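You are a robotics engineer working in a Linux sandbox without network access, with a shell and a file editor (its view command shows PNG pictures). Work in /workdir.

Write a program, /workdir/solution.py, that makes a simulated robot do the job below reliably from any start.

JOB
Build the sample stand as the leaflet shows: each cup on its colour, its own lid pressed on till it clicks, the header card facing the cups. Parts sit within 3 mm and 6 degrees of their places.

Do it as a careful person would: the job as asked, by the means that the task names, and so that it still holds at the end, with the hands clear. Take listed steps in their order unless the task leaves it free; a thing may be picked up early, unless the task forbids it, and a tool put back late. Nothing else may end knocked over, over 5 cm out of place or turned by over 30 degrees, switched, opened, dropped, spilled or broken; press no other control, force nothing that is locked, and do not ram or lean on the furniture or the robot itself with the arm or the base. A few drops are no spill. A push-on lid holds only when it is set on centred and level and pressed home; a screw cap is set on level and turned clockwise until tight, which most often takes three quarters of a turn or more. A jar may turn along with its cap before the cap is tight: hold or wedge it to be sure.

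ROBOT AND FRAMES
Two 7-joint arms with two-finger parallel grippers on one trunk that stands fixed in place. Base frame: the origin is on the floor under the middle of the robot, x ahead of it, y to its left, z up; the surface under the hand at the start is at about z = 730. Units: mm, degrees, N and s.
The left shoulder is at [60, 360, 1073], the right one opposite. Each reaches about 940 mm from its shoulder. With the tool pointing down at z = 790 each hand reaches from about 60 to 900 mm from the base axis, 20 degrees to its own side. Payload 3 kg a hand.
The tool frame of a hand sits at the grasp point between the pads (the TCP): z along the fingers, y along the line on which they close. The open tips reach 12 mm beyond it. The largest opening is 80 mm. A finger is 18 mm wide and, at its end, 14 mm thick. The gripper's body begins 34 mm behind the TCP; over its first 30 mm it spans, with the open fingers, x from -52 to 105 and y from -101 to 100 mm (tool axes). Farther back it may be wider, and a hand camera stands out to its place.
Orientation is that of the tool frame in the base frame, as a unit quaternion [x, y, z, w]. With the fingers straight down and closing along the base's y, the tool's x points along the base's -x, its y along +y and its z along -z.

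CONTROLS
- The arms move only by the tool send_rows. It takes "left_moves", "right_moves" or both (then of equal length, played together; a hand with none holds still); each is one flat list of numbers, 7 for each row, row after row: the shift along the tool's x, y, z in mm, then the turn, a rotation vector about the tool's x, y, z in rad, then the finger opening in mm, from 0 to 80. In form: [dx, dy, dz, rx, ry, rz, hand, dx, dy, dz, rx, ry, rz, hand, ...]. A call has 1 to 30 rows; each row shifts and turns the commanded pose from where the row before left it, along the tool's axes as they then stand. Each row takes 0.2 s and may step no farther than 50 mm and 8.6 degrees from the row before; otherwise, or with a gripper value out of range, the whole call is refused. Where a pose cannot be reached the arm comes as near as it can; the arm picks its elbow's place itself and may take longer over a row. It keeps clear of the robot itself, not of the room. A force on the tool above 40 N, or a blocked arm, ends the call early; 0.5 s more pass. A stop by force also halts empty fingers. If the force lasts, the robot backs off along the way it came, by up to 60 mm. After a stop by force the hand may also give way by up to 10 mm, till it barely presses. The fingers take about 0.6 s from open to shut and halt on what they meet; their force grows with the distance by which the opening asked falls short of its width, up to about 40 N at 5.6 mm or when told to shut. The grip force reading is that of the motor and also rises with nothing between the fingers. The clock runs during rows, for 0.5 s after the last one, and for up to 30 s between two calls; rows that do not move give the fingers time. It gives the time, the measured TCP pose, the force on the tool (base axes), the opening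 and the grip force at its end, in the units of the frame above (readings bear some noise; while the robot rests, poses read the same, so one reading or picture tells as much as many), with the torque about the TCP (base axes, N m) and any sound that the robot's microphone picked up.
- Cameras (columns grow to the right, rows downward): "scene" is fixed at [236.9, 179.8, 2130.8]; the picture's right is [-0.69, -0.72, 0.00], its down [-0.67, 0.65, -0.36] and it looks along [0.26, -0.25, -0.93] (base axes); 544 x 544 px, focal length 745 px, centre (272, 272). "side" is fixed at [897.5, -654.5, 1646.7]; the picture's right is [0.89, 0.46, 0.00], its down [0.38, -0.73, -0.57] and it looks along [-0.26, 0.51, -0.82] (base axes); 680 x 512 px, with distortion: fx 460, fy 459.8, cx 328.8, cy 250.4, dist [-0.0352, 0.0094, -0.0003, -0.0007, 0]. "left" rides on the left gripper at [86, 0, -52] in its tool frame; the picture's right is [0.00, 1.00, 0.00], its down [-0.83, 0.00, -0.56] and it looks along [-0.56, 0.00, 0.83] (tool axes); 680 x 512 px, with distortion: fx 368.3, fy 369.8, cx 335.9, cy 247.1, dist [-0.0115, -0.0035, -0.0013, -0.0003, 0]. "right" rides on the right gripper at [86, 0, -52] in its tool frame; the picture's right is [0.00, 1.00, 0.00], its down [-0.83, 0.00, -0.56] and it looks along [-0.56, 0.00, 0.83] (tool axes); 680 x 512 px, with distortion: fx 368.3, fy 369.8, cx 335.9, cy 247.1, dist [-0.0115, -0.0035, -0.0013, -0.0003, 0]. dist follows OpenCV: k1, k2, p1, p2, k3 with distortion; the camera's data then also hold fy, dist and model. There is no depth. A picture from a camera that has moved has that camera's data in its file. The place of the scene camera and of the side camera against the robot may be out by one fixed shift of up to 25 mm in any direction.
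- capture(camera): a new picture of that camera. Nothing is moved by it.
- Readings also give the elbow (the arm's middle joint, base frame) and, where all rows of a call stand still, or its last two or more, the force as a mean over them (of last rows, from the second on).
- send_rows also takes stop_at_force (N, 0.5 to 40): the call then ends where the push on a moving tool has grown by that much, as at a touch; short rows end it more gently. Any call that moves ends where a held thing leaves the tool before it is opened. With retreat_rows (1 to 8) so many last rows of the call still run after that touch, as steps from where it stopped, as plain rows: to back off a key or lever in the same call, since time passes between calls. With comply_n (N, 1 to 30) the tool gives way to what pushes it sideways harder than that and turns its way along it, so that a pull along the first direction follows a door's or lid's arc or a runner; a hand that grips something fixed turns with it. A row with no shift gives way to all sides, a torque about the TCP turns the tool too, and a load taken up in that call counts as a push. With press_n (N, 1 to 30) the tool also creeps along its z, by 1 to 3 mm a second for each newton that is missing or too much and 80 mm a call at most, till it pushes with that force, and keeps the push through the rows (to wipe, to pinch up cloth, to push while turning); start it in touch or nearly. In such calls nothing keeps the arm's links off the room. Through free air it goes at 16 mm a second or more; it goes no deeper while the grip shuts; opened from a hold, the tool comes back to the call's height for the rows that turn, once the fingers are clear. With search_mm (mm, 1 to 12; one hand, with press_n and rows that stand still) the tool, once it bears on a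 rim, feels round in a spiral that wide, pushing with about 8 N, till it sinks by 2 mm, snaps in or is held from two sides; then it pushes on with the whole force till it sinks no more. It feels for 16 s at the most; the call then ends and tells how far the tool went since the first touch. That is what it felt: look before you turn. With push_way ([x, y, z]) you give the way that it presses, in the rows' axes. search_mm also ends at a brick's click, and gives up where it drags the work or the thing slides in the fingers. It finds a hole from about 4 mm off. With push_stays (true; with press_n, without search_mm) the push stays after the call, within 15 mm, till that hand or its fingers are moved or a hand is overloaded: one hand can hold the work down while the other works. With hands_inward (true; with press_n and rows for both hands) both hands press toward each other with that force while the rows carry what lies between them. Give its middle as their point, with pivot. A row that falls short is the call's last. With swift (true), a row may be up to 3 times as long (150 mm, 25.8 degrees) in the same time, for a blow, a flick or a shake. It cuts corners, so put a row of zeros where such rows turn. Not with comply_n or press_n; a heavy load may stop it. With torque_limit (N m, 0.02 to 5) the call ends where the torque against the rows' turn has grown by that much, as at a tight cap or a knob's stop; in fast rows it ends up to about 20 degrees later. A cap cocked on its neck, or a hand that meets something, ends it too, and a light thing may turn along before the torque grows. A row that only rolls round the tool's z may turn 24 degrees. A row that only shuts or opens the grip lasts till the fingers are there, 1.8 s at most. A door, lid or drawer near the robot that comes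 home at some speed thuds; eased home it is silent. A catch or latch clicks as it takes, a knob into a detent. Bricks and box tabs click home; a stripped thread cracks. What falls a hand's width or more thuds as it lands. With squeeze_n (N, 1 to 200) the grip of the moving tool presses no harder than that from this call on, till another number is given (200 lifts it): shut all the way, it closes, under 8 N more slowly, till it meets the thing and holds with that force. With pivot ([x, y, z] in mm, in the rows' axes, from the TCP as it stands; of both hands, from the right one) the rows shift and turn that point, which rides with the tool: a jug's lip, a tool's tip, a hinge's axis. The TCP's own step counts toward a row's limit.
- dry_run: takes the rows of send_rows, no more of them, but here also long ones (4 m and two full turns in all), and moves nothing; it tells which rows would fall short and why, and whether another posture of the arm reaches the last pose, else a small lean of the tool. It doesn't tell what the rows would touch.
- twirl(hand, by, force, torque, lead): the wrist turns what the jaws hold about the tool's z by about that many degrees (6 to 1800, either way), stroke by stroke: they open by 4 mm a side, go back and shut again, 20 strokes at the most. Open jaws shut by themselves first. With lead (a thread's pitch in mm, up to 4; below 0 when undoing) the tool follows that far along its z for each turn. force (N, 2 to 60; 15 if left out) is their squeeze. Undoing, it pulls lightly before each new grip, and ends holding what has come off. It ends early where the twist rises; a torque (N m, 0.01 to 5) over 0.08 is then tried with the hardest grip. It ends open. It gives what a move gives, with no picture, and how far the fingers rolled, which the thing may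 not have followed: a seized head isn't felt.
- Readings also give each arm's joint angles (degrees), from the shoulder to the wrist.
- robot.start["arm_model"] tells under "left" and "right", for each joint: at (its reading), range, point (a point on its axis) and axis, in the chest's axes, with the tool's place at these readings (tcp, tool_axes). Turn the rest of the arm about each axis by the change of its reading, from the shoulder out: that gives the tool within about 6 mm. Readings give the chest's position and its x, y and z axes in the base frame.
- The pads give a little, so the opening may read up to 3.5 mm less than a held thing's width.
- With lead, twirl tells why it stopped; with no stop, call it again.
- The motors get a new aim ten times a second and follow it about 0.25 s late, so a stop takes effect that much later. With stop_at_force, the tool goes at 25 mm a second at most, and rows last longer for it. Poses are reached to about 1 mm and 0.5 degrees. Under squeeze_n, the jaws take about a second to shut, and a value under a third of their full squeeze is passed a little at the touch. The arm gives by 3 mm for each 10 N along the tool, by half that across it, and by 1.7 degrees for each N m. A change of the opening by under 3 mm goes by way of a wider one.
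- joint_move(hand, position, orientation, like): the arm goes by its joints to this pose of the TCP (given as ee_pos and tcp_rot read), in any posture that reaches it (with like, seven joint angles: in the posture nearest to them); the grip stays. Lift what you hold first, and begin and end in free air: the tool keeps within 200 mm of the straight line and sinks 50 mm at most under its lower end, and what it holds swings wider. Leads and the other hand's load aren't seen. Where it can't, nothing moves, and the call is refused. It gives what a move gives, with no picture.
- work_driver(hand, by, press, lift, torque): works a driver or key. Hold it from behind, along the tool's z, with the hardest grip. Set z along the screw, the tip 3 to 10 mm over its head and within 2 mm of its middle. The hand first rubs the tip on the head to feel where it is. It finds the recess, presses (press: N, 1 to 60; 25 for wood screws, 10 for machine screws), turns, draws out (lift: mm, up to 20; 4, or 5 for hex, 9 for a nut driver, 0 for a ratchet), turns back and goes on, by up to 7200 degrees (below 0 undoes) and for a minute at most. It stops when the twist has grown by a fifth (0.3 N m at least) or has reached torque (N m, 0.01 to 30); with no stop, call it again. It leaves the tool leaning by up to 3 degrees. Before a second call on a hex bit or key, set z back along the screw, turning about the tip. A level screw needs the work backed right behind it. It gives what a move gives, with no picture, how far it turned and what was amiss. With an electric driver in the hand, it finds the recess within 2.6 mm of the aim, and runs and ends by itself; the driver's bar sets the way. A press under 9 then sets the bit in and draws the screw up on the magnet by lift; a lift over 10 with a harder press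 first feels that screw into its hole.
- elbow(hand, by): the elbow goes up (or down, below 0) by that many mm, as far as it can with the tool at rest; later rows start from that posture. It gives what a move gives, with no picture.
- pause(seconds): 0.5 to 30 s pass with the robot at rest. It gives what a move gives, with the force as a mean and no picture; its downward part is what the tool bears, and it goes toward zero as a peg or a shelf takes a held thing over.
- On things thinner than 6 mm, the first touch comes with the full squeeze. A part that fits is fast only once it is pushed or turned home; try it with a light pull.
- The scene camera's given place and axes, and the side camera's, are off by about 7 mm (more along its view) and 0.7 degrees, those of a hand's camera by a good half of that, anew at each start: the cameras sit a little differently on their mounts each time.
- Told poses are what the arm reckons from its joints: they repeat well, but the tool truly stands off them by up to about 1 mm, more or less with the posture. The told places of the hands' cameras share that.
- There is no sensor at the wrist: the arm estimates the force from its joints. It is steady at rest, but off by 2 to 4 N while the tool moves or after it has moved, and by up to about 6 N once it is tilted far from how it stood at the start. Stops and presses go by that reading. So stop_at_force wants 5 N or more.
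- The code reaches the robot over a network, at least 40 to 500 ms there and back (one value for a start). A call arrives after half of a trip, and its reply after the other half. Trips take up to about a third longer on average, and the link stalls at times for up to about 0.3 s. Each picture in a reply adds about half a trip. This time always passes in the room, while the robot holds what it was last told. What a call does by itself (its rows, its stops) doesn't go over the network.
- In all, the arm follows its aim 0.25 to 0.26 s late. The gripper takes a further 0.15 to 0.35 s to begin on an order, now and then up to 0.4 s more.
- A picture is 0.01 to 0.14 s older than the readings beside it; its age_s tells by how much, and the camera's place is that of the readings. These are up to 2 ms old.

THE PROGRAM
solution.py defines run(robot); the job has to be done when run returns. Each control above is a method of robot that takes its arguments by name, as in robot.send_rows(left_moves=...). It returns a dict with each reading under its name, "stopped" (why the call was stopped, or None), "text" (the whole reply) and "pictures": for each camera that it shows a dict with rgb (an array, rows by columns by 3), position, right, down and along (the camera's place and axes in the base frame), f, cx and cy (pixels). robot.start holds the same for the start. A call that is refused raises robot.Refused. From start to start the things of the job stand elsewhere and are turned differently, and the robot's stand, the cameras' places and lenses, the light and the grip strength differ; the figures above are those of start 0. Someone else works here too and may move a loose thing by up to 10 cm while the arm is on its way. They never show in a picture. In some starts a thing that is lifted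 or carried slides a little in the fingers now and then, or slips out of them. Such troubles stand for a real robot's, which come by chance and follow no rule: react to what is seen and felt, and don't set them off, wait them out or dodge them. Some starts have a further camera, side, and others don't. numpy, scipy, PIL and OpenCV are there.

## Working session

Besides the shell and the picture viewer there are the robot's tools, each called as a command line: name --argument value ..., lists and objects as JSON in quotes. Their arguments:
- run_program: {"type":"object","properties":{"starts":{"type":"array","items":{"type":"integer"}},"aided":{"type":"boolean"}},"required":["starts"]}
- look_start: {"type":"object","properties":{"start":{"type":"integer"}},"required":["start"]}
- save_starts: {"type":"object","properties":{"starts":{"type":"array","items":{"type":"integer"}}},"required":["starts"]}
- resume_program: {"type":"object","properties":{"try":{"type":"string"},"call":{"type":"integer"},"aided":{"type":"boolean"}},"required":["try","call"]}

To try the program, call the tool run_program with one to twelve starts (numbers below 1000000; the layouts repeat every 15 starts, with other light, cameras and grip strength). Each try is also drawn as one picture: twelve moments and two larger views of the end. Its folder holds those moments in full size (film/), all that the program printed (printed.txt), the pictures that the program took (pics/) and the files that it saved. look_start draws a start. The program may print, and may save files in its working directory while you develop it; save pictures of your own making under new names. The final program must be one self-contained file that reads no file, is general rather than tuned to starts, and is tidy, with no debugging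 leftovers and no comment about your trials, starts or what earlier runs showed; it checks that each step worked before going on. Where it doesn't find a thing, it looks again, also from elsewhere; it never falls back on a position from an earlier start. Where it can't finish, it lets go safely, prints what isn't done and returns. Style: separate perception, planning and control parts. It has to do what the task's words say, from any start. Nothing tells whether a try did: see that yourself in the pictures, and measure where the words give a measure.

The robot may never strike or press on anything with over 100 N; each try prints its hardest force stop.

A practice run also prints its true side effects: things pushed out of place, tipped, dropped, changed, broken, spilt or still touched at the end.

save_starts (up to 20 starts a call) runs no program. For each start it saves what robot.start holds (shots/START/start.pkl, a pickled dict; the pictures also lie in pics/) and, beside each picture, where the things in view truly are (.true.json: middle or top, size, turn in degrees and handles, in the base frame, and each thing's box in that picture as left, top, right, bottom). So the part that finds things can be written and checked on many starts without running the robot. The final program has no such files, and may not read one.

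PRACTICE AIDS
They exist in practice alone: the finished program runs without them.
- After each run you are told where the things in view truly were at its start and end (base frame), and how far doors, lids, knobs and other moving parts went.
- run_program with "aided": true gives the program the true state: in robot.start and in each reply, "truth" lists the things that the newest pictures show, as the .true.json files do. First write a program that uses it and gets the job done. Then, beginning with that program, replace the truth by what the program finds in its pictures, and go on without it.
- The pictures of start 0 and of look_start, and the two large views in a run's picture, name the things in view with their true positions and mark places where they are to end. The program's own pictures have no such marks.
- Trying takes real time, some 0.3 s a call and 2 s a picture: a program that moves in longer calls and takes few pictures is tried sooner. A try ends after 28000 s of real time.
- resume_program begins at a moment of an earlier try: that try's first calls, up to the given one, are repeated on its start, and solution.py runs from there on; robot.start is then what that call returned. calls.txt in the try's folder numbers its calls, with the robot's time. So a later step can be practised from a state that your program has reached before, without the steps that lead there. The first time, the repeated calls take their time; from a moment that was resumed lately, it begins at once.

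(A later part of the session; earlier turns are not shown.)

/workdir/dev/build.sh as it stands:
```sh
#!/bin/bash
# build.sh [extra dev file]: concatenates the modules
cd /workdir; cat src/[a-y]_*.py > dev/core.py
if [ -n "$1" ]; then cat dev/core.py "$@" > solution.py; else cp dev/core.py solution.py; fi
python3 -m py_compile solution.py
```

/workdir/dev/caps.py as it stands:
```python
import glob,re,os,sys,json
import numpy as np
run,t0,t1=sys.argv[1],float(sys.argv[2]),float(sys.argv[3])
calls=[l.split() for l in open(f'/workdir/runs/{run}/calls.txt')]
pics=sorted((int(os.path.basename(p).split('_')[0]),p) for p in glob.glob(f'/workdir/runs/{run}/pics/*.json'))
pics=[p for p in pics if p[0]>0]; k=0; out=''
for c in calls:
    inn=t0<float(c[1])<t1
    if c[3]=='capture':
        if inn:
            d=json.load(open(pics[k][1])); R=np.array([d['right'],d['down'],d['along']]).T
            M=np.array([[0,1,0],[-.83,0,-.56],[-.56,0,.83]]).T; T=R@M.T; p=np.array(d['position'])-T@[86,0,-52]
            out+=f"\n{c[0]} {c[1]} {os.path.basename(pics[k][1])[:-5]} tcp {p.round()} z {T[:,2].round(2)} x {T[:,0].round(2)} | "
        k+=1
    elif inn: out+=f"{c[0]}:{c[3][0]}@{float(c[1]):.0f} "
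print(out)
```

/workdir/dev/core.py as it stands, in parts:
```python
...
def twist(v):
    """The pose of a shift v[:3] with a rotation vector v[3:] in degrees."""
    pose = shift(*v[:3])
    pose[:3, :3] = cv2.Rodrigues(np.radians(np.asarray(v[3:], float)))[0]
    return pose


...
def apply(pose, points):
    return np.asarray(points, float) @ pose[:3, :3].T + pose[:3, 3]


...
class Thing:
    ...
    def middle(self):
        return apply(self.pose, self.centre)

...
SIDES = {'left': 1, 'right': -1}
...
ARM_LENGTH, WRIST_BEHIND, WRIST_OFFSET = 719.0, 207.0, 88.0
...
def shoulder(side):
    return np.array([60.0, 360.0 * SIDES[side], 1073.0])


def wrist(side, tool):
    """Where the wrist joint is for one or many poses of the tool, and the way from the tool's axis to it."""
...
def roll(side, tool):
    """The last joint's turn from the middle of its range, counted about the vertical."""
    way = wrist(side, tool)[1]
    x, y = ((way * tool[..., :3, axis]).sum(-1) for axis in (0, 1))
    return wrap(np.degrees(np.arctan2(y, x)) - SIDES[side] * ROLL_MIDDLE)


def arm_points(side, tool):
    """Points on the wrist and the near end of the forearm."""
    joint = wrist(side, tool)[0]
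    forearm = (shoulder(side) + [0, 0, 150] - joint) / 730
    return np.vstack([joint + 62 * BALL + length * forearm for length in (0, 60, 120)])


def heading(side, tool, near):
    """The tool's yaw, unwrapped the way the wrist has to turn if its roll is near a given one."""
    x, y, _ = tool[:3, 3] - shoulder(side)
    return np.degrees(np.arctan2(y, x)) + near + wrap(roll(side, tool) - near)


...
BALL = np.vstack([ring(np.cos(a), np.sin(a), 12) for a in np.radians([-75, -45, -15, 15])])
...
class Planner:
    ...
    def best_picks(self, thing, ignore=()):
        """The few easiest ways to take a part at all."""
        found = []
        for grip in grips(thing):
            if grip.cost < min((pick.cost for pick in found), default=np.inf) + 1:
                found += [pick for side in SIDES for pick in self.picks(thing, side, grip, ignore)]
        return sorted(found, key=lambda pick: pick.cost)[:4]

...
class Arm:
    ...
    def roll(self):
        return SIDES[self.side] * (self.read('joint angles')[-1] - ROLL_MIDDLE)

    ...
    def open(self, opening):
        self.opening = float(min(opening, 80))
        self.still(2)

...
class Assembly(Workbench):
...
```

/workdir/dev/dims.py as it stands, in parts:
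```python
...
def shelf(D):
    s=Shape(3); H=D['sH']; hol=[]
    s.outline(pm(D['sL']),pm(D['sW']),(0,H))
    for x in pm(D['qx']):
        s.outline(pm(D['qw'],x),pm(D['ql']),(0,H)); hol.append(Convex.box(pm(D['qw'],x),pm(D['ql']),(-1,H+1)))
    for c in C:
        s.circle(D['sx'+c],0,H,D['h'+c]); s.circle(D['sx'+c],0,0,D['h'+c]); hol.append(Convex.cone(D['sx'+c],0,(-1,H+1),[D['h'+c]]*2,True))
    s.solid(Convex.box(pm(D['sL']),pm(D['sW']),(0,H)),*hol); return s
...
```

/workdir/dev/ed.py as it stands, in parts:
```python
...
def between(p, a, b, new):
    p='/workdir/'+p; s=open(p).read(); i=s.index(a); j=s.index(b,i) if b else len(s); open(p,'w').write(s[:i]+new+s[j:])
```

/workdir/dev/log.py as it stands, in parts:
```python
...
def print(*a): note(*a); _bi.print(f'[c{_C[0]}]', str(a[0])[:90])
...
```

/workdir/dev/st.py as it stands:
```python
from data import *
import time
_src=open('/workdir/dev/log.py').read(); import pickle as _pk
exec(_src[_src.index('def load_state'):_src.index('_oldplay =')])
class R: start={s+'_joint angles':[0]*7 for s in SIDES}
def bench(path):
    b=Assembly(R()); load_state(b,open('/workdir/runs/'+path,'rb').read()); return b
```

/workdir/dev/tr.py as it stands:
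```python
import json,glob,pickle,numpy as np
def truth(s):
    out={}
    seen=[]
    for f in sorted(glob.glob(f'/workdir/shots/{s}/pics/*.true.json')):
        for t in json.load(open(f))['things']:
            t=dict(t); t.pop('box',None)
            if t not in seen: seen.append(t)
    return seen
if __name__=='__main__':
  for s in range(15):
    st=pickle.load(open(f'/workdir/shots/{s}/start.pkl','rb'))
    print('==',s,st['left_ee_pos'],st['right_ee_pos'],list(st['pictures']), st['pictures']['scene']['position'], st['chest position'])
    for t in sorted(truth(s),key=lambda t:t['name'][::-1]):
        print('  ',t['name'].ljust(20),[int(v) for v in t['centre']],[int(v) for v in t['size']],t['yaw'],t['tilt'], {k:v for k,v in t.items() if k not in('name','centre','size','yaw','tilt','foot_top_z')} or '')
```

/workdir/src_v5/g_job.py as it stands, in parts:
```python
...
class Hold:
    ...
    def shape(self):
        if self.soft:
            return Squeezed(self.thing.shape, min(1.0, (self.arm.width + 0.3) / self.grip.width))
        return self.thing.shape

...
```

```bash
cd /workdir; cp dev/core.py dev/core_045.py; cd dev; python3 - <<'EOF'
from ed import *
between('src/e_plan.py','def arm_points(','def heading(','''def arm_points(side, tool):
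    """Points on the wrist and the near end of the forearm, which bulges toward the robot's middle.
    Near the end of the last joint's range, they swing round the tool's axis, one way or the other."""
    (joint, way), swing = wrist(side, tool), np.clip(abs(roll(side, tool)) - 140, 0, 25)
    forearm = (shoulder(side) + [0, 0, 150] - joint) / 730
    centres = []
    for angle in {swing, -swing}:
        swung = apply(twist([0, 0, 0, *angle * tool[:3, 2]]), way)
        centres += [joint + WRIST_OFFSET * (swung - way) + SIDES[side] * bulge * np.cross(swung, tool[:3, 2])
                    for bulge in (0, 72)]
    return np.vstack([centre + 60 * BALL + length * forearm for centre in centres for length in (0, 90)])


''')
EOF
cd ..; dev/build.sh; cp dev/clean_045.py solution.py; head -20 dev/data.py; cat > dev/t71.py <<'EOF'
from st import *
import glob,sys,core,core_045
new=core.arm_points
done=set()
for path in sorted(glob.glob('/workdir/runs/0[234]*_*'),reverse=True):
    lay=int(path.split('start')[1])%15
    if lay in done or lay%2!=int(sys.argv[1]): continue
    sts=sorted(glob.glob(path+'/state_*.pkl'),key=lambda f:int(f.split('_')[-1][:-4]))
    for f in sts:
        b=bench(f[len('/workdir/runs/'):])
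        if b.shelf.seat is not None: break
    else: continue
    if any(p.seat is not None for p in b.pegs): continue
    done.add(lay)
    for name,fn in (('old',core_045.arm_points),('new',new)):
        core.arm_points=fn; out=[]; t0=time.time()
        for t in b.pegs+[b.card]+b.cups+b.lids:
            if t.pose is None: out.append('-'); continue
            ps=b.planner.best_picks(t)
            if not ps and t.kind=='peg':
                ps=b.planner.best_picks(t,[b.card,b.holder]); out.append('>')
            out.append(f'{ps[0].cost:.1f}' if ps else 'NONE')
        print(path.split('/')[-1],name,' '.join(out),f'{time.time()-t0:.0f}s',flush=True)
EOF
cd dev; (timeout 200 python3 t71.py 0 > /tmp/a0.txt 2>&1 &) ; timeout 200 python3 t71.py 1; sleep 8; cat /tmp/a0.txt
```

```text
from core import *
import pickle,glob,os
from tr import truth
from mos import load,bright,mosaic
np.set_printoptions(precision=2,suppress=True,linewidth=200)
STARTS=[0,1,2,3,4,6,7,10,11,14]
def survey(s):
    cams={h:Camera() for h in('left','right')}; pics=[]
    for h in('right','left'):
        for i in range(7):
            d=load(f'006_start{s}',f'{h}{i}'); L=d['last']
            tool=shift(*L[h+'_ee_pos']); tool[:3,:3]=Rotation.from_quat(L[h+'_tcp_rot']).as_matrix()
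            p=Picture(d['pic'],cams[h],tool,L[h+'_width']); p.name=f'{h}{i}'; pics.append(p)
    return cams,pics
def true_things(s):
    out=[]
    for t in truth(s%15):
        w=t['name'].split(); kind={'base':'base','shelf':'shelf','upright':'upright','peg':'peg','card':'card','cup':'cup','lid':'lid'}[w[-1]]
        out.append((kind,w[0] if kind in('cup','lid') else None,flat(*t['centre'][:2],730+(6.1 if kind=='card' else 0),t['yaw'])))
    return out
Traceback (most recent call last):
  File "/workdir/dev/t71.py", line 1, in <module>
    from st import *
  File "/workdir/dev/st.py", line 1, in <module>
    from data import *
  File "/workdir/dev/data.py", line 4, in <module>
    from mos import load,bright,mosaic
  File "/workdir/dev/mos.py", line 7, in <module>
    m=np.vstack([np.hstack(ims[i:i+c]) for i in range(0,len(ims),c)])
ValueError: need at least one array to concatenate
Traceback (most recent call last):
  File "/workdir/dev/t71.py", line 1, in <module>
    from st import *
  File "/workdir/dev/st.py", line 1, in <module>
    from data import *
  File "/workdir/dev/data.py", line 4, in <module>
    from mos import load,bright,mosaic
  File "/workdir/dev/mos.py", line 7, in <module>
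    m=np.vstack([np.hstack(ims[i:i+c]) for i in range(0,len(ims),c)])
    return _nx.concatenate(arrs, 0, dtype=dtype, casting=casting)
           ~~~~~~~~~~~~~~~^^^^^^^^^^^^^^^^^^^^^^^^^^^^^^^^^^^^^^^
ValueError: need at least one array to concatenate
```

```bash
cd /workdir/dev; mv mos.py pm.py; cat > mos.py <<'EOF'
import pickle,cv2,numpy as np
def load(run,name): return pickle.load(open(f'/workdir/runs/{run}/{name}.pkl','rb'))
def bright(im): return np.clip(im.astype(np.float32)*(110/max(np.median(im),1)),0,255).astype(np.uint8)
def mosaic(ims,cols,path):
    ims=list(ims); h,w=max(i.shape[0] for i in ims),max(i.shape[1] for i in ims)
    ims=[np.pad(i,((0,h-i.shape[0]),(0,w-i.shape[1]),(0,0))) for i in ims]
    while len(ims)%cols: ims.append(np.zeros_like(ims[0]))
    cv2.imwrite(path,np.vstack([np.hstack(ims[i:i+cols]) for i in range(0,len(ims),cols)])[...,::-1])
EOF
sed -n 20,50p data.py; (timeout 250 python3 t71.py 0 > /tmp/a0.txt 2>&1 &) ; timeout 250 python3 t71.py 1; sleep 12; cat /tmp/a0.txt
```

```text
    return out
def overlay(p,items,scale=2):
    im=cv2.resize(bright(p.rgb),None,fx=scale,fy=scale,interpolation=cv2.INTER_CUBIC)
    for shape,pose,*oth in items:
        o=Outline(p,shape,pose,oth[0] if oth else ())
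        if len(o)<1: continue
        m=o.match(pose,2)
        for u,h in zip(o.place(pose)[1],m.hit): cv2.circle(im,tuple(((u+.5)*scale*4-2).astype(int)),4,(0,255,255) if h else (255,0,0),-1,cv2.LINE_AA,2)
    return im
def kit():
    return [Thing('base',base_shape()),Thing('shelf',shelf_shape()),Thing('card',card_shape())]+[Thing('cup',cup_shape(c),c) for c in COLOURS]+[Thing('upright',upright_shape()) for _ in 'ab']+[Thing('lid',lid_shape(c),c) for c in COLOURS]+[Thing('peg',peg_shape()) for _ in 'ab']
def solved(s):
    cams,pics=survey(s); S=pickle.load(open(f'/workdir/dev/S{s}.pkl','rb')); things=kit()
    for h,c in cams.items(): c.correction=S['cams'][h]; learn_table_tint(c,[p for p in pics if p.camera is c],730)
    for t,p in zip(things,S['poses']): t.pose=p
    return cams,pics,things,S['level']
def crop(p,shape,pose,others=(),size=60,scale=3,spots=True):
    im=overlay(p,[(shape,pose,others)],scale)
    if spots:
      for tint,sp,w in shape.patches:
        sp=sp[~shape.hides(sp,apply(inverse(pose),p.eye),-.4)]; u,_=p.project(apply(pose,sp)); ok=(lookup(p.tints,u)&BIT[tint]>0)==w
        for q,o in zip(u,ok): cv2.drawMarker(im,tuple(((q+.5)*scale).astype(int)),(0,255,0) if o else (255,0,255),cv2.MARKER_CROSS,6)
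    c=(p.project(apply(pose,shape.corners().mean(0)))[0]*scale).astype(int); n=size*scale
    im=cv2.copyMakeBorder(im,n,n,n,n,0); c=np.clip(c,0,np.array(im.shape[1::-1])-2*n); return im[c[1]:c[1]+2*n,c[0]:c[0]+2*n].copy()
043_start24 old 3.3 1.3 1.0 0.0 0.0 0.6 0.0 0.0 0.0 0.0 0.0 0.4 0.0 12s
043_start24 new 3.3 1.3 1.0 0.0 0.0 0.6 0.0 0.0 0.0 0.0 0.0 0.4 0.0 12s
043_start18 old 0.0 0.0 3.0 5.5 0.0 0.8 0.0 0.0 0.0 2.0 0.0 0.0 0.0 5s
043_start18 new 0.0 0.0 3.0 5.5 0.0 0.8 0.0 0.0 0.0 2.0 0.0 0.0 0.0 5s
043_start13 old 0.3 2.4 3.8 0.0 0.0 0.0 0.0 0.0 0.0 0.0 0.0 0.0 0.0 7s
043_start13 new 0.3 2.4 3.8 0.0 0.0 0.0 0.0 0.0 0.0 0.0 0.0 0.0 0.0 7s
040_start26 old 3.9 > 5.3 0.0 0.9 0.0 0.0 0.0 0.0 0.0 0.0 1.9 0.0 0.0 16s
040_start26 new 3.9 > 5.3 0.0 0.9 0.0 0.0 0.0 0.0 0.0 0.0 1.9 0.0 0.0 18s
032_start22 old 0.0 > 21.2 1.9 1.0 0.0 0.0 0.0 0.0 0.0 0.0 0.0 0.0 0.0 6s
032_start22 new 0.0 > 21.2 1.9 1.0 0.0 0.0 0.0 0.0 0.0 0.0 0.0 0.0 0.0 6s
030_start5 old 4.4 6.5 3.9 1.0 0.0 3.3 0.0 0.0 0.0 0.0 2.4 0.0 0.0 21s
030_start5 new 4.4 6.5 3.9 1.0 0.0 3.3 0.0 0.0 0.0 0.0 2.4 0.0 0.0 24s
030_start16 old 7.6 8.7 0.0 0.0 0.0 2.7 0.0 0.0 0.0 6.2 0.0 0.0 0.0 47s
030_start16 new 7.6 8.7 0.0 0.0 0.0 2.7 0.0 0.0 0.0 6.2 0.0 0.0 0.0 51s
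043_start8 old 3.0 0.3 4.5 0.0 0.0 4.2 0.0 0.0 0.0 0.0 0.0 0.0 1.7 9s
043_start8 new 3.0 0.3 4.5 0.0 0.0 4.2 0.0 0.0 0.0 0.0 0.0 0.0 1.7 10s
043_start21 old 0.0 > 16.5 0.0 0.0 0.0 0.0 0.0 0.0 0.0 0.0 1.9 0.0 0.0 6s
043_start21 new 0.0 > 16.5 0.0 0.0 0.0 0.0 0.0 0.0 0.0 0.0 1.9 0.0 0.0 7s
043_start17 old 2.7 0.0 0.0 0.0 0.0 0.0 0.0 2.6 5.8 0.0 0.0 0.0 0.0 10s
043_start17 new 2.7 0.0 0.0 0.0 0.0 0.0 0.0 2.6 5.8 0.0 0.0 0.0 0.0 11s
040_start25 old 0.0 3.4 4.0 0.0 0.0 0.0 1.9 0.0 0.0 0.0 0.0 1.1 0.0 13s
040_start25 new 0.0 3.4 4.0 0.0 0.0 0.0 1.9 0.0 0.0 0.0 0.0 1.1 0.0 16s
032_start29 old 0.0 3.2 9.1 0.2 0.0 0.0 0.0 0.0 0.0 0.0 0.0 1.6 0.0 7s
032_start29 new 0.0 3.2 9.1 0.2 0.0 0.0 0.0 0.0 0.0 0.0 0.0 1.6 0.0 7s
032_start19 old > 22.8 > 7.0 0.1 1.0 0.0 0.0 0.0 0.0 0.0 0.0 0.0 1.2 0.0 14s
032_start19 new > 22.8 > 7.0 0.1 1.0 0.0 0.0 0.0 0.0 0.0 0.0 0.0 1.2 0.0 17s
032_start12 old 1.4 1.3 7.5 0.0 0.0 0.0 0.0 0.0 0.0 0.0 0.0 0.0 0.0 7s
032_start12 new 1.4 1.3 7.5 0.0 0.0 0.0 0.0 0.0 0.0 0.0 0.0 0.0 0.0 7s
030_start15 old 0.0 2.4 8.9 0.0 0.0 0.0 0.0 0.0 0.0 0.0 0.0 0.0 0.0 6s
030_start15 new 0.0 2.4 8.9 0.0 0.0 0.0 0.0 0.0 0.0 0.0 0.0 0.0 0.0 8s
```

```bash
cd /workdir; cat > dev/upto.py <<'EOF'
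_oldsteps = Assembly.steps
Assembly.steps = lambda self: _oldsteps(self)[:5]
EOF
dev/build.sh dev/log.py dev/upto.py
```

```text
(no output)
```

run_program --starts '[49,45]'

```text
start 49: the program ran to its end; ended at 512 s after 294 calls; force stops 0; side effects: none; picture: runs/048_start49/film.png
truly, at the start (base frame, mm): sample stand base middle [554.0, -31.0, 741.0], turned -77.0 degrees; holed shelf middle [694.0, -24.0, 734.0], turned -89.0 degrees; wooden upright middle [775.0, 190.0, 758.0], turned 165.0 degrees; dark cross peg middle [924.0, -240.0, 734.0], turned -70.0 degrees; wooden upright middle [769.0, 56.0, 758.0], turned -55.0 degrees; dark cross peg middle [915.0, -295.0, 734.0], turned 114.0 degrees; header card middle [834.0, -326.0, 793.0], turned -99.0 degrees; yellow sample cup middle [659.0, 331.0, 751.0], turned -125.0 degrees; green sample cup middle [507.0, 230.0, 753.0], turned 137.0 degrees; red sample cup middle [773.0, 330.0, 755.0], turned -23.0 degrees; blue sample cup middle [657.0, 254.0, 758.0], turned -7.0 degrees; black sample cup middle [376.0, 185.0, 762.0], turned -126.0 degrees; yellow cup lid middle [519.0, -290.0, 737.0], turned -89.0 degrees; green cup lid middle [585.0, -410.0, 737.0], turned -19.0 degrees; red cup lid middle [618.0, -302.0, 737.0], turned 36.0 degrees; blue cup lid middle [790.0, -86.0, 737.0], turned -1.0 degrees
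truly, at the end (base frame, mm): sample stand base middle [554.0, -31.0, 741.0], turned -77.0 degrees; holed shelf middle [547.0, -32.0, 772.0], turned -77.0 degrees; wooden upright middle [508.0, 140.0, 768.0], turned 103.0 degrees; dark cross peg middle [586.0, -203.0, 781.0], turned -77.0 degrees; wooden upright middle [586.0, -204.0, 768.0], turned -77.0 degrees; dark cross peg middle [509.0, 140.0, 781.0], turned -77.0 degrees; header card middle [772.0, -444.0, 793.0], turned 172.0 degrees; yellow sample cup middle [659.0, 331.0, 751.0], turned -125.0 degrees; green sample cup middle [507.0, 230.0, 753.0], turned 137.0 degrees; red sample cup middle [773.0, 330.0, 755.0], turned -23.0 degrees; blue sample cup middle [657.0, 254.0, 758.0], turned -7.0 degrees; black sample cup middle [376.0, 185.0, 762.0], turned -126.0 degrees; yellow cup lid middle [519.0, -290.0, 737.0], turned -89.0 degrees; green cup lid middle [585.0, -410.0, 737.0], turned -19.0 degrees; red cup lid middle [618.0, -302.0, 737.0], turned 36.0 degrees; blue cup lid middle [790.0, -86.0, 737.0], turned -1.0 degrees
[c294] The stand is built.

start 45: the program ran to its end; ended at 296 s after 188 calls; force stops 0; side effects: none; picture: runs/048_start45/film.png
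truly, at the start (base frame, mm): sample stand base middle [596.0, -132.0, 741.0], turned -89.0 degrees; holed shelf middle [711.0, -126.0, 734.0], turned -90.0 degrees; wooden upright middle [776.0, 225.0, 758.0], turned -90.0 degrees; dark cross peg middle [715.0, -371.0, 734.0], turned 46.0 degrees; wooden upright middle [775.0, -176.0, 758.0], turned 3.0 degrees; dark cross peg middle [820.0, -379.0, 734.0], turned 66.0 degrees; header card middle [932.0, -378.0, 793.0], turned -103.0 degrees; yellow sample cup middle [669.0, 212.0, 751.0], turned 154.0 degrees; green sample cup middle [393.0, -62.0, 753.0], turned 42.0 degrees; red sample cup middle [411.0, 181.0, 755.0], turned 42.0 degrees; blue sample cup middle [506.0, 122.0, 758.0], turned 125.0 degrees; black sample cup middle [651.0, 117.0, 762.0], turned -179.0 degrees; yellow cup lid middle [433.0, -273.0, 737.0], turned 142.0 degrees; green cup lid middle [637.0, -462.0, 737.0], turned -15.0 degrees; red cup lid middle [483.0, -136.0, 737.0], turned -143.0 degrees; blue cup lid middle [719.0, -505.0, 737.0], turned -113.0 degrees
truly, at the end (base frame, mm): sample stand base middle [596.0, -132.0, 741.0], turned -89.0 degrees; holed shelf middle [589.0, -132.0, 772.0], turned -89.0 degrees; wooden upright middle [585.0, 44.0, 768.0], turned 91.0 degrees; dark cross peg middle [593.0, -308.0, 781.0], turned 91.0 degrees; wooden upright middle [592.0, -308.0, 768.0], turned 91.0 degrees; dark cross peg middle [585.0, 44.0, 781.0], turned -89.0 degrees; header card middle [932.0, -378.0, 793.0], turned -103.0 degrees; yellow sample cup middle [669.0, 212.0, 751.0], turned 154.0 degrees; green sample cup middle [393.0, -62.0, 753.0], turned 42.0 degrees; red sample cup middle [411.0, 181.0, 755.0],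 turned 42.0 degrees; blue sample cup middle [506.0, 122.0, 758.0], turned 125.0 degrees; black sample cup middle [651.0, 117.0, 762.0], turned -179.0 degrees; yellow cup lid middle [433.0, -273.0, 737.0], turned 142.0 degrees; green cup lid middle [637.0, -462.0, 737.0], turned -15.0 degrees; red cup lid middle [483.0, -136.0, 737.0], turned -143.0 degrees; blue cup lid middle [719.0, -505.0, 737.0], turned -113.0 degrees
[c188] The stand is built.
```

```bash
cd /workdir; for r in 048_start49 048_start45; do echo == $r; awk '/TAKE peg/{p=1} p' runs/$r/log.txt | grep -v "find\|width\|STATE\|lifted\|shut" | cut -c1-170 | tail -48; done; grep "TAKE\|leant" runs/048_start49/log.txt | cut -c1-200
```

```text
== 048_start49
[c208 p48 502s]   see peg agree 0.87/77 moved [-0.12 -0.34 -0.2   0.42 -0.06 -0.04]
[c208 p48 502s]   see peg agree 0.87/77 moved [ 0.5  -0.88 -0.3   0.47 -0.03 -0.2 ]
[c208 p48 502s]   misfit peg 1.34 [ 0.49 -0.93 -0.41  0.7  -0.21 -0.1 ]
[c208 p48 502s]   see peg agree 0.77/77 moved [-0.03  0.02 -0.    0.    0.   -0.04]
[c209 p48 543s] TAKE card right cost 0.0 at [ 781. -396.  829.] lean 0 roll -20 w 5.0 19   [32.0, 24.2, -15.3, 123.0, 11.5, 33.0, -3.9]
[c212 p49 548s]   see card agree 0.89/528 moved [0.95 0.8  0.16 0.13 0.   0.23]
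[c214 p49 550s]   settle [-0.35 -0.27 -0.14 -0.35 -0.04 -0.16]
[c215 p49 553s]   feel short 0.45 F [ 1.7 -0.1  0.3]
[c218 p50 557s]   hand card agree 0.90/297 moved [ 0.32 -0.22 -0.17 -0.12 -0.07 -0.16]
[c224 p50 580s]   dry_run {} right hand would fall short: row 10, 11 (row 10: joint 4 at its end (1 is at the shoulder); short by 13.0 mm and 1.0 degrees; another posture
[c224 p50 580s]   NOT REACHED right [11.3, 44.4, -23.6, 83.3, 19.5, 56.5, -8.5]
[c225 p50 581s] TAKE peg right cost 7.2 at [ 896. -304.  746.] lean 20 roll -20 w 8.8 23 rough  [11.3, 44.4, -23.6, 83.3, 19.5, 56.5, -8.5]
[c228 p51 584s]   see peg agree 0.89/157 moved [-0.89  0.94  0.3  -0.   -0.    0.22]
[c230 p51 586s]   settle [ 0.7  -0.62  0.91  0.36  0.17 -0.27]
[c231 p51 586s]   feel short 0.15 F [1.3 0.7 1.8]
[c235 p52 592s]   hand peg agree 0.78/18 moved [-0.03  0.08 -0.47 -0.08  1.43 -0.18]
[c238 p53 601s]   hand peg agree 1.00/20 moved [-0.08  0.11 -0.32 -0.14  0.55 -0.19]
[c241 p54 605s]   hand peg agree 0.88/16 moved [ 0.02  0.02 -0.34 -0.03  0.5   0.02]
[c242 p54 608s]   send_rows {'stop_at_force': 5} right hand out of reach, approached as far as the arm can: row 9 (row 9: joint 4, 6 at its end (1 is at the shoulder); sh
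[c242 p54 608s]   feel short 3.42 F [ 0.3 -0.9  1.9]
[c246 p54 611s]   dry_run {} right hand would fall short: row 3, 4, 5, 6 (row 3: joint 5, 6 at its end (1 is at the shoulder); short by 3.0 mm and 4.0 degrees; another po
[c246 p54 611s]   NOT REACHED right [-70.6, 32.1, 79.8, 173.4, 49.3, -24.0, -91.4]
[c248 p54 617s]   SWING True right [-35.8, -52.5, 56.0, 161.2, 46.9, 64.2, 56.5]
[c260 p58 630s] TAKE peg right cost 0.0 at [ 397. -273.  744.] lean 0 roll -14 w 8.8 23   [-5.2, -14.5, 17.1, 165.5, 9.1, 28.5, -146.5]
[c263 p59 636s]   see peg agree 0.65/124 moved [-2.61  1.03  0.09  0.    0.   -1.72]
[c266 p59 639s]   settle [ 0.4  -0.26 -0.02  0.    0.   -0.05]
[c267 p59 640s]   feel short -0.08 F [ 1.1 -1.3  0.4]
[c271 p60 646s]   hand peg agree 0.94/95 moved [ 0.52 -0.05 -0.71  0.03  0.06  0.25]
[c274 p61 655s]   hand peg agree 0.97/95 moved [ 0.42 -0.07 -0.39  0.    0.6  -0.09]
[c277 p62 662s]   hand peg agree 0.88/96 moved [ 0.08 -0.03 -0.1  -0.01  0.08 -0.07]
[c277 p62 662s]   follow stand agree 0.86/137 moved [-2.27 -0.14  0.43 -0.    0.    0.  ]
[c277 p62 662s]   see upright agree 0.74/31 moved [-0.05  0.    0.   -0.   -0.    0.  ]
[c282 p62 670s]   settle [-0.52  0.12 -0.1  -0.1  -0.21 -0.08]
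[c283 p62 674s]   feel short -0.82 F [ 0.4 -1.2  1.2]
[c284 p63 675s]   hand peg agree 0.80/55 moved [-0.02 -0.05 -0.07 -0.03  0.82 -0.15]
[c284 p63 675s]   follow stand agree 0.93/326 moved [0.26 0.54 0.06 0.01 0.   0.09]
[c285 p64 677s]   hand peg agree 0.75/55 moved [ 0.02  0.    0.04 -0.03  0.12 -0.02]
[c285 p64 677s]   follow stand agree 0.92/327 moved [-0.    0.1  -0.03  0.01  0.    0.03]
[c285 p64 677s]   misfit peg 1.6 [-0.68  1.13  0.39  1.04  0.12  0.13]
[c289 p65 682s]   follow stand agree 0.96/492 moved [ 0.21  0.4  -0.02  0.    0.   -0.05]
[c289 p65 682s]   see peg agree 0.82/77 moved [ 0.72  0.72 -0.23  0.38 -0.01  0.12]
[c289 p65 682s]   see peg agree 0.83/77 moved [-0.23  1.12 -0.15  0.26 -0.08  0.4 ]
[c289 p65 682s]   misfit peg 1.22 [-0.23  1.12 -0.15  0.26 -0.08  0.4 ]
[c289 p65 682s]   see peg agree 0.69/77 moved [ 0.1  -0.12  0.    0.    0.    0.06]
[c289 p65 682s]   still held False
[c289 p65 682s]   still held False
[c289 p65 682s]   still held False
[c294 p65 693s] The stand is built.
== 048_start45
[c131 p31 310s] TAKE peg right cost 0.0 at [ 732. -387.  744.] lean 0 roll -87 w 8.8 23   [-27.9, 40.5, 52.7, 118.3, -46.9, 45.0, -37.0]
[c134 p32 316s]   see peg agree 0.81/124 moved [ 1.07 -0.1   0.19 -0.    0.   -0.01]
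[c137 p32 318s]   settle [-0.48 -0.17  0.3   0.32 -0.13 -0.26]
[c138 p32 319s]   feel short -0.2 F [-1.4  0.3 -0.9]
[c142 p33 324s]   hand peg agree 0.96/95 moved [ 0.09  0.07 -0.15 -0.03  0.64  0.08]
[c145 p34 331s]   hand peg agree 0.93/95 moved [ 0.06 -0.01 -0.09 -0.03  0.06 -0.02]
[c145 p34 332s]   follow stand agree 0.84/140 moved [ 0.47  0.48 -0.2  -0.   -0.   -0.04]
[c145 p34 332s]   see upright agree 1.00/26 moved [ 0.01  0.   -0.   -0.    0.    0.  ]
[c147 p34 335s]   settle [ 0.21  0.2  -0.02  0.33 -0.13 -0.16]
[c148 p34 340s]   feel short -0.69 F [ 0.1 -0.3 -0.9]
[c149 p35 341s]   hand peg agree 0.76/59 moved [ 0.26 -0.01 -1.08 -0.05 -0.61  0.01]
[c149 p35 343s]   follow stand agree 0.68/309 moved [ 0.39 -0.8   0.04  0.    0.   -0.09]
[c150 p36 346s]   hand peg agree 0.85/52 moved [ 0.16  0.01 -0.47 -0.04 -0.42 -0.01]
[c150 p36 348s]   follow stand agree 0.68/308 moved [-0.02 -0.05  0.08  0.    0.   -0.03]
[c150 p36 348s]   misfit peg 1.28 [ 0.22 -0.39  0.63 -1.1   0.13  0.31]
[c154 p37 356s]   follow stand agree 0.80/473 moved [ 0.23 -0.29 -0.26  0.01 -0.   -0.  ]
[c154 p37 356s]   see peg agree 0.84/79 moved [-0.22 -0.07  0.01  0.02  0.08 -0.18]
[c154 p37 356s]   see peg agree 0.81/77 moved [ 0.25  0.28 -0.18  0.14 -0.    0.15]
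[c154 p37 356s]   misfit peg 1.63 [ 0.22 -0.75  0.89 -1.07  0.21  0.13]
[c154 p37 357s]   see peg agree 0.80/79 moved [ 0.01  0.12 -0.    0.    0.    0.09]
[c155 p37 358s] TAKE peg right cost 2.4 at [ 842. -387.  744.] lean 0 roll -67 w 8.8 23   [-37.9, 29.5, 42.6, 124.3, -33.9, 37.2, 27.1]
[c158 p38 362s]   see peg agree 0.90/122 moved [-0.23 -0.2   0.    0.    0.    0.02]
[c161 p38 365s]   settle [ 0.14  0.26 -0.19 -0.27 -0.18  0.36]
[c162 p38 366s]   feel short -0.51 F [-0.8 -0.5 -1.3]
[c166 p39 372s]   hand peg agree 0.96/95 moved [ 0.12  0.06 -0.33 -0.01  1.36 -0.15]
[c170 p40 391s]   hand peg agree 0.96/95 moved [ 0.09 -0.02 -0.1   0.03  0.06  0.01]
[c173 p41 396s]   hand peg agree 0.91/95 moved [ 0.04 -0.01 -0.27 -0.01 -0.33  0.04]
[c173 p41 396s]   follow stand agree 0.91/116 moved [-0.79 -0.32  0.31  0.    0.01  0.05]
[c173 p41 396s]   see upright agree 0.82/28 moved [-0.01 -0.   -0.    0.    0.    0.  ]
[c174 p41 398s]   settle [-0.18  0.22 -0.02 -0.13 -0.04 -0.2 ]
[c175 p41 402s]   feel short 0.39 F [-1.5  0.9 -1.6]
[c176 p42 404s]   hand peg agree 0.83/52 moved [-0.01 -0.01  0.02 -0.04  0.03  0.02]
[c176 p42 406s]   follow stand agree 0.85/297 moved [ 0.33  1.33 -0.05  0.   -0.    0.08]
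[c177 p42 409s]   feel short 0.46 F [-1.7  0.2 -1. ]
[c178 p43 411s]   hand peg agree 0.85/52 moved [ 0.03  0.    0.04 -0.    0.07  0.01]
[c178 p43 413s]   follow stand agree 0.83/302 moved [-0.14 -0.23  0.04  0.01 -0.    0.  ]
[c179 p44 417s]   hand peg agree 0.85/52 moved [ 0.03  0.    0.01  0.    0.06 -0.01]
[c179 p44 418s]   follow stand agree 0.82/301 moved [-0.08  0.06  0.04  0.01 -0.    0.01]
[c179 p44 418s]   misfit peg 0.93 [-0.64  0.21  0.51  0.15  0.07  0.12]
[c183 p45 427s]   follow stand agree 0.81/475 moved [ 0.01 -0.46 -0.41  0.   -0.   -0.22]
[c183 p45 427s]   see peg agree 0.74/77 moved [-0.07  0.08  0.04  0.14  0.04 -0.07]
[c183 p45 427s]   see peg agree 0.87/77 moved [-0.7  -0.17 -0.25  0.45  0.08  0.21]
[c183 p45 427s]   misfit peg 0.83 [-0.7  -0.17 -0.25  0.45  0.08  0.21]
[c183 p45 427s]   see peg agree 0.78/77 moved [ 0.01  0.02  0.   -0.    0.    0.13]
[c183 p45 427s]   still held False
[c183 p45 427s]   still held False
[c183 p45 427s]   still held False
[c188 p45 437s] The stand is built.
[c53 p14 166s] TAKE upright left cost 1.5 at [776. 190. 773.] lean 0 roll 44 w 21.7 36   [-32.8, -27.0, 7.6, 153.8, 4.4, 53.0, -28.8]
[c77 p20 216s] TAKE upright left cost 0.1 at [770.  56. 772.] lean 0 roll 103 w 17.6 32   [-20.8, 22.0, 43.4, 137.0, -29.8, 29.0, -30.4]
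[c103 p26 264s] TAKE shelf right cost 0.0 at [695. -21. 744.] lean 0 roll 18 w 57.8 72   [-39.9, -27.8, 14.8, 154.0, 8.5, 53.2, -31.9]
[c127 p31 334s] TAKE card right cost 0.0 at [ 836. -326.  829.] lean 1 roll 34 w 5.0 19   [-3.4, 34.5, 38.3, 117.1, -33.3, 39.6, -46.3]
[c143 p33 379s] TAKE peg right cost 25.9 at [ 905. -247.  746.] lean 44 roll -170 w 8.8 29 rough  [-16.3, 43.8, 17.4, 82.9, -14.5, 55.5, -16.7]
[c183 p41 460s] TAKE peg right cost 0.0 at [ 401. -272.  744.] lean 0 roll -17 w 8.8 23   [39.9, -16.5, -34.6, 165.0, -18.6, 30.0, -127.3]
[c209 p48 543s] TAKE card right cost 0.0 at [ 781. -396.  829.] lean 0 roll -20 w 5.0 19   [32.0, 24.2, -15.3, 123.0, 11.5, 33.0, -3.9]
[c225 p50 581s] TAKE peg right cost 7.2 at [ 896. -304.  746.] lean 20 roll -20 w 8.8 23 rough  [11.3, 44.4, -23.6, 83.3, 19.5, 56.5, -8.5]
[c260 p58 630s] TAKE peg right cost 0.0 at [ 397. -273.  744.] lean 0 roll -14 w 8.8 23   [-5.2, -14.5, 17.1, 165.5, 9.1, 28.5, -146.5]
```

```bash
cd /workdir; sed -n '/^class Camera/,/^class Outline/p' src/c_vision.py | head -120; sed -n '/^def calibrate_on_fingers/,/^def /p' src/c_vision.py; python3 dev/caps.py 045_start49 495 560 | cut -c1-110
```

```text
class Camera:
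    """What is known of one hand's camera."""

    def __init__(self):
        self.mounts = []
        self.correction = np.eye(4)
        self.table_tint = None

    @property
    def told_mount(self):
        return twist(np.median(self.mounts, axis=0))


class Picture:
    """One picture of a hand camera."""

    def __init__(self, data, camera, tool, opening):
        self.camera, self.opening = camera, opening
        self.told = shift(*data['position'])
        self.told[:3, :3] = Rotation.from_matrix(np.array([data['right'], data['down'], data['along']]).T).as_matrix()
        camera.mounts.append(untwist(inverse(tool) @ self.told))
        self.tool = self.told @ inverse(camera.told_mount)
        self.nudge = np.eye(4)
        self.focal = np.array([data['f'], data.get('fy', data['f'])])
        self.centre = np.array([data['cx'], data['cy']]) - 0.4
        self.distortion = np.array(data.get('dist', np.zeros(5)), float)
        self.rgb = np.asarray(data['rgb'])
        self.smooth = cv2.GaussianBlur(self.rgb.astype(np.float32), (0, 0), 0.8)
        self.size = np.array(self.rgb.shape[1::-1])
        self.grain = np.median(np.linalg.norm(self.smooth[::4, 1:] - self.smooth[::4, :-1], axis=2))
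        self.fingers = finger_shape(opening)

    @property
    def pose(self):
        return self.told @ self.nudge @ self.camera.correction

    @property
    def eye(self):
        return self.pose[:3, 3]

    @property
    def hand(self):
        """The pose of the tool that carries the camera."""
        return self.told @ self.nudge @ inverse(self.told) @ self.tool

    def project(self, points):
        """Pixels of points in the base frame, and whether they lie in the picture."""
        local = apply(inverse(self.pose), points)
        depth = np.maximum(local[..., 2], 1.0)
        x, y = (np.clip(local[..., i] / depth, -1.5, 1.5) for i in (0, 1))
        k1, k2, p1, p2, k3 = self.distortion
        r2 = x * x + y * y
        radial = 1 + r2 * (k1 + r2 * (k2 + r2 * k3))
        bent = np.stack([x * radial + 2 * p1 * x * y + p2 * (r2 + 2 * x * x),
                         y * radial + p1 * (r2 + 2 * y * y) + 2 * p2 * x * y], -1)
        pixels = bent * self.focal + self.centre
        return pixels, (local[..., 2] > 20) & np.all((pixels > 4) & (pixels < self.size - 5), axis=-1)

    def on_level(self, pixels, z):
        """Where the rays through these pixels meet a level plane."""
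        matrix = np.array([[self.focal[0], 0, self.centre[0]], [0, self.focal[1], self.centre[1]], [0, 0, 1]])
        plain = cv2.undistortPoints(np.array(pixels, float).reshape(-1, 1, 2), matrix, self.distortion)[:, 0]
        rays = np.c_[plain, np.ones(len(plain))] @ self.pose[:3, :3].T
        return self.eye + rays * (z - self.eye[2]) / np.minimum(rays[:, 2:], -1e-3)

    @cached_property
    def hues(self):
        red, green, blue = cv2.split(cv2.GaussianBlur(self.smooth, (0, 0), 1.0) + 4)
        return np.log(np.dstack([red / green, blue / green, (red + green + blue) / 3]))

    @cached_property
    def tints(self):
        """For each pixel, one bit for each tint that it may be."""
        hues = self.hues - self.camera.table_tint.astype(np.float32)
        bits = np.zeros(self.rgb.shape[:2], np.uint16)
        for tint, ranges in TINTS.items():
            bits[cv2.inRange(hues, *np.array(ranges).T) > 0] |= BIT[tint]
        return bits

    def silhouette(self, pairs):
        """The pixels that these (shape, pose) pairs take up."""
        mask = np.zeros(self.rgb.shape[:2], np.uint8)
        for shape, pose in pairs:
            for body, _ in shape.solids:
                corners = apply(pose, body.corners)
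                if apply(inverse(self.pose), corners)[:, 2].max() > 20:
                    cv2.fillConvexPoly(mask, cv2.convexHull(self.project(corners)[0].round().astype(np.int32)), 1)
        return cv2.dilate(mask, np.ones((5, 5), np.uint8)) > 0

    def covered(self, points, others, grow=0.6):
        """Which points lie behind the fingers or behind other (shape, pose) pairs."""
        hidden = np.zeros(len(points), bool)
        for shape, pose in [(self.fingers, self.hand), *others]:
            into = inverse(pose)
            free = np.flatnonzero(~hidden)
            hidden[free] = shape.hides(apply(into, points[free]), apply(into, self.eye), grow)
        return hidden


def lookup(image, pixels):
    columns, rows = (np.clip(pixels[..., i].round().astype(int), 0, image.shape[1 - i] - 1) for i in (0, 1))
    return image[rows, columns]


def sample(image, pixels):
    pixels = np.asarray(pixels, np.float32)
    flat_pixels = pixels.reshape(-1, 2)
    padded = np.resize(flat_pixels, (-(-len(flat_pixels) // 1024), 1024, 2))
    values = cv2.remap(image, padded, None, cv2.INTER_LINEAR, borderMode=cv2.BORDER_REPLICATE)
    return values.reshape(-1, *image.shape[2:])[:len(flat_pixels)].reshape(pixels.shape[:-1] + image.shape[2:])


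class Outline:
def calibrate_on_fingers(camera, pictures):
    """Finds the camera's shift on its mount from where its pictures show the fingers."""
    def best_near(place, moves):
        camera.correction = shift(*place)
        scores = sum(edge_score(Outline(p, p.fingers, p.hand, own_fingers=True), p.hand, -moves @ p.pose[:3, :3].T)
                     for p in pictures)
        return scores.max(), place + moves[scores.argmax()]

    rough = [best_near(np.array([0, 0, depth]), grid(17, 0.6)) for depth in np.arange(-26.0, 26.1)]
    place = max(rough, key=lambda entry: entry[0])[1]
    camera.correction = shift(*best_near(place, grid(1.0, 0.2, np.eye(3)))[1])


def adjust(pictures, things, reaches=(6, 4, 3, 2, 2)):
295:s@496 296:j@500 297:s@501 298:j@502 299:d@502 300:s@506 
301 505.8 336_right tcp [ 373. -263.  894.] z [ 0. -0. -1.] x [-0.26  0.97 -0.  ] | 302:d@506 303:s@509 
304 509.5 339_right tcp [ 355. -289.  895.] z [ 0. -0. -1.] x [-1. -0. -0.] | 305:d@510 306:s@513 
307 513.1 342_right tcp [ 374. -311.  894.] z [-0.    0.01 -1.  ] x [-0.26 -0.97 -0.  ] | 308:d@513 309:s@517 
310 516.8 346_right tcp [ 401. -301.  895.] z [-0.  0. -1.] x [ 0.87 -0.5  -0.  ] | 311:d@518 312:d@518 313:s@
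314 522.6 350_right tcp [ 399. -271.  808.] z [ 0.01  0.   -1.  ] x [-0.7  -0.71 -0.  ] | 315:s@524 316:s@525 
321 531.5 357_right tcp [ 399. -272.  758.] z [-0.  0. -1.] x [-0.7  -0.71 -0.  ] | 322:d@532 323:s@538 
324 537.6 360_right tcp [400.   0. 758.] z [-0. -0. -1.] x [ 0.75 -0.66 -0.  ] | 325:d@538 326:s@541 
327 541.4 363_right tcp [432. 121. 798.] z [-0.02 -0.   -1.  ] x [ 0.98  0.22 -0.02] | 328:s@543 329:s@544 330
331 547.5 368_right tcp [473. 132. 790.] z [-0.01 -0.   -1.  ] x [ 0.97  0.23 -0.02] | 332:s@551 
333 550.7 370_right tcp [476. 133. 790.] z [-0.01 -0.   -1.  ] x [ 0.97  0.23 -0.02] | 334:s@554 
335 553.8 372_right tcp [479. 133. 790.] z [-0.01 -0.   -1.  ] x [ 0.97  0.23 -0.02] | 336:s@556 
337 556.3 374_right tcp [480. 134. 790.] z [-0.01 -0.   -1.  ] x [ 0.97  0.23 -0.02] | 
338 557.6 375_right tcp [480. 134. 790.] z [-0.01 -0.   -1.  ] x [ 0.97  0.23 -0.02] | 
```

```bash
cd /workdir; python3 dev/caps.py 045_start49 556 566 | cut -c1-110; python3 dev/pm.py 045_start49 296 299 304 363 368 370 372 375 379
```

```text
336:s@556 
337 556.3 374_right tcp [480. 134. 790.] z [-0.01 -0.   -1.  ] x [ 0.97  0.23 -0.02] | 
338 557.6 375_right tcp [480. 134. 790.] z [-0.01 -0.   -1.  ] x [ 0.97  0.23 -0.02] | 339:s@561 340:d@561 341
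342 561.8 379_right tcp [432. 122. 799.] z [-0.03 -0.01 -1.  ] x [ 0.98  0.21 -0.03] | 343:s@564 344:s@564 345
```

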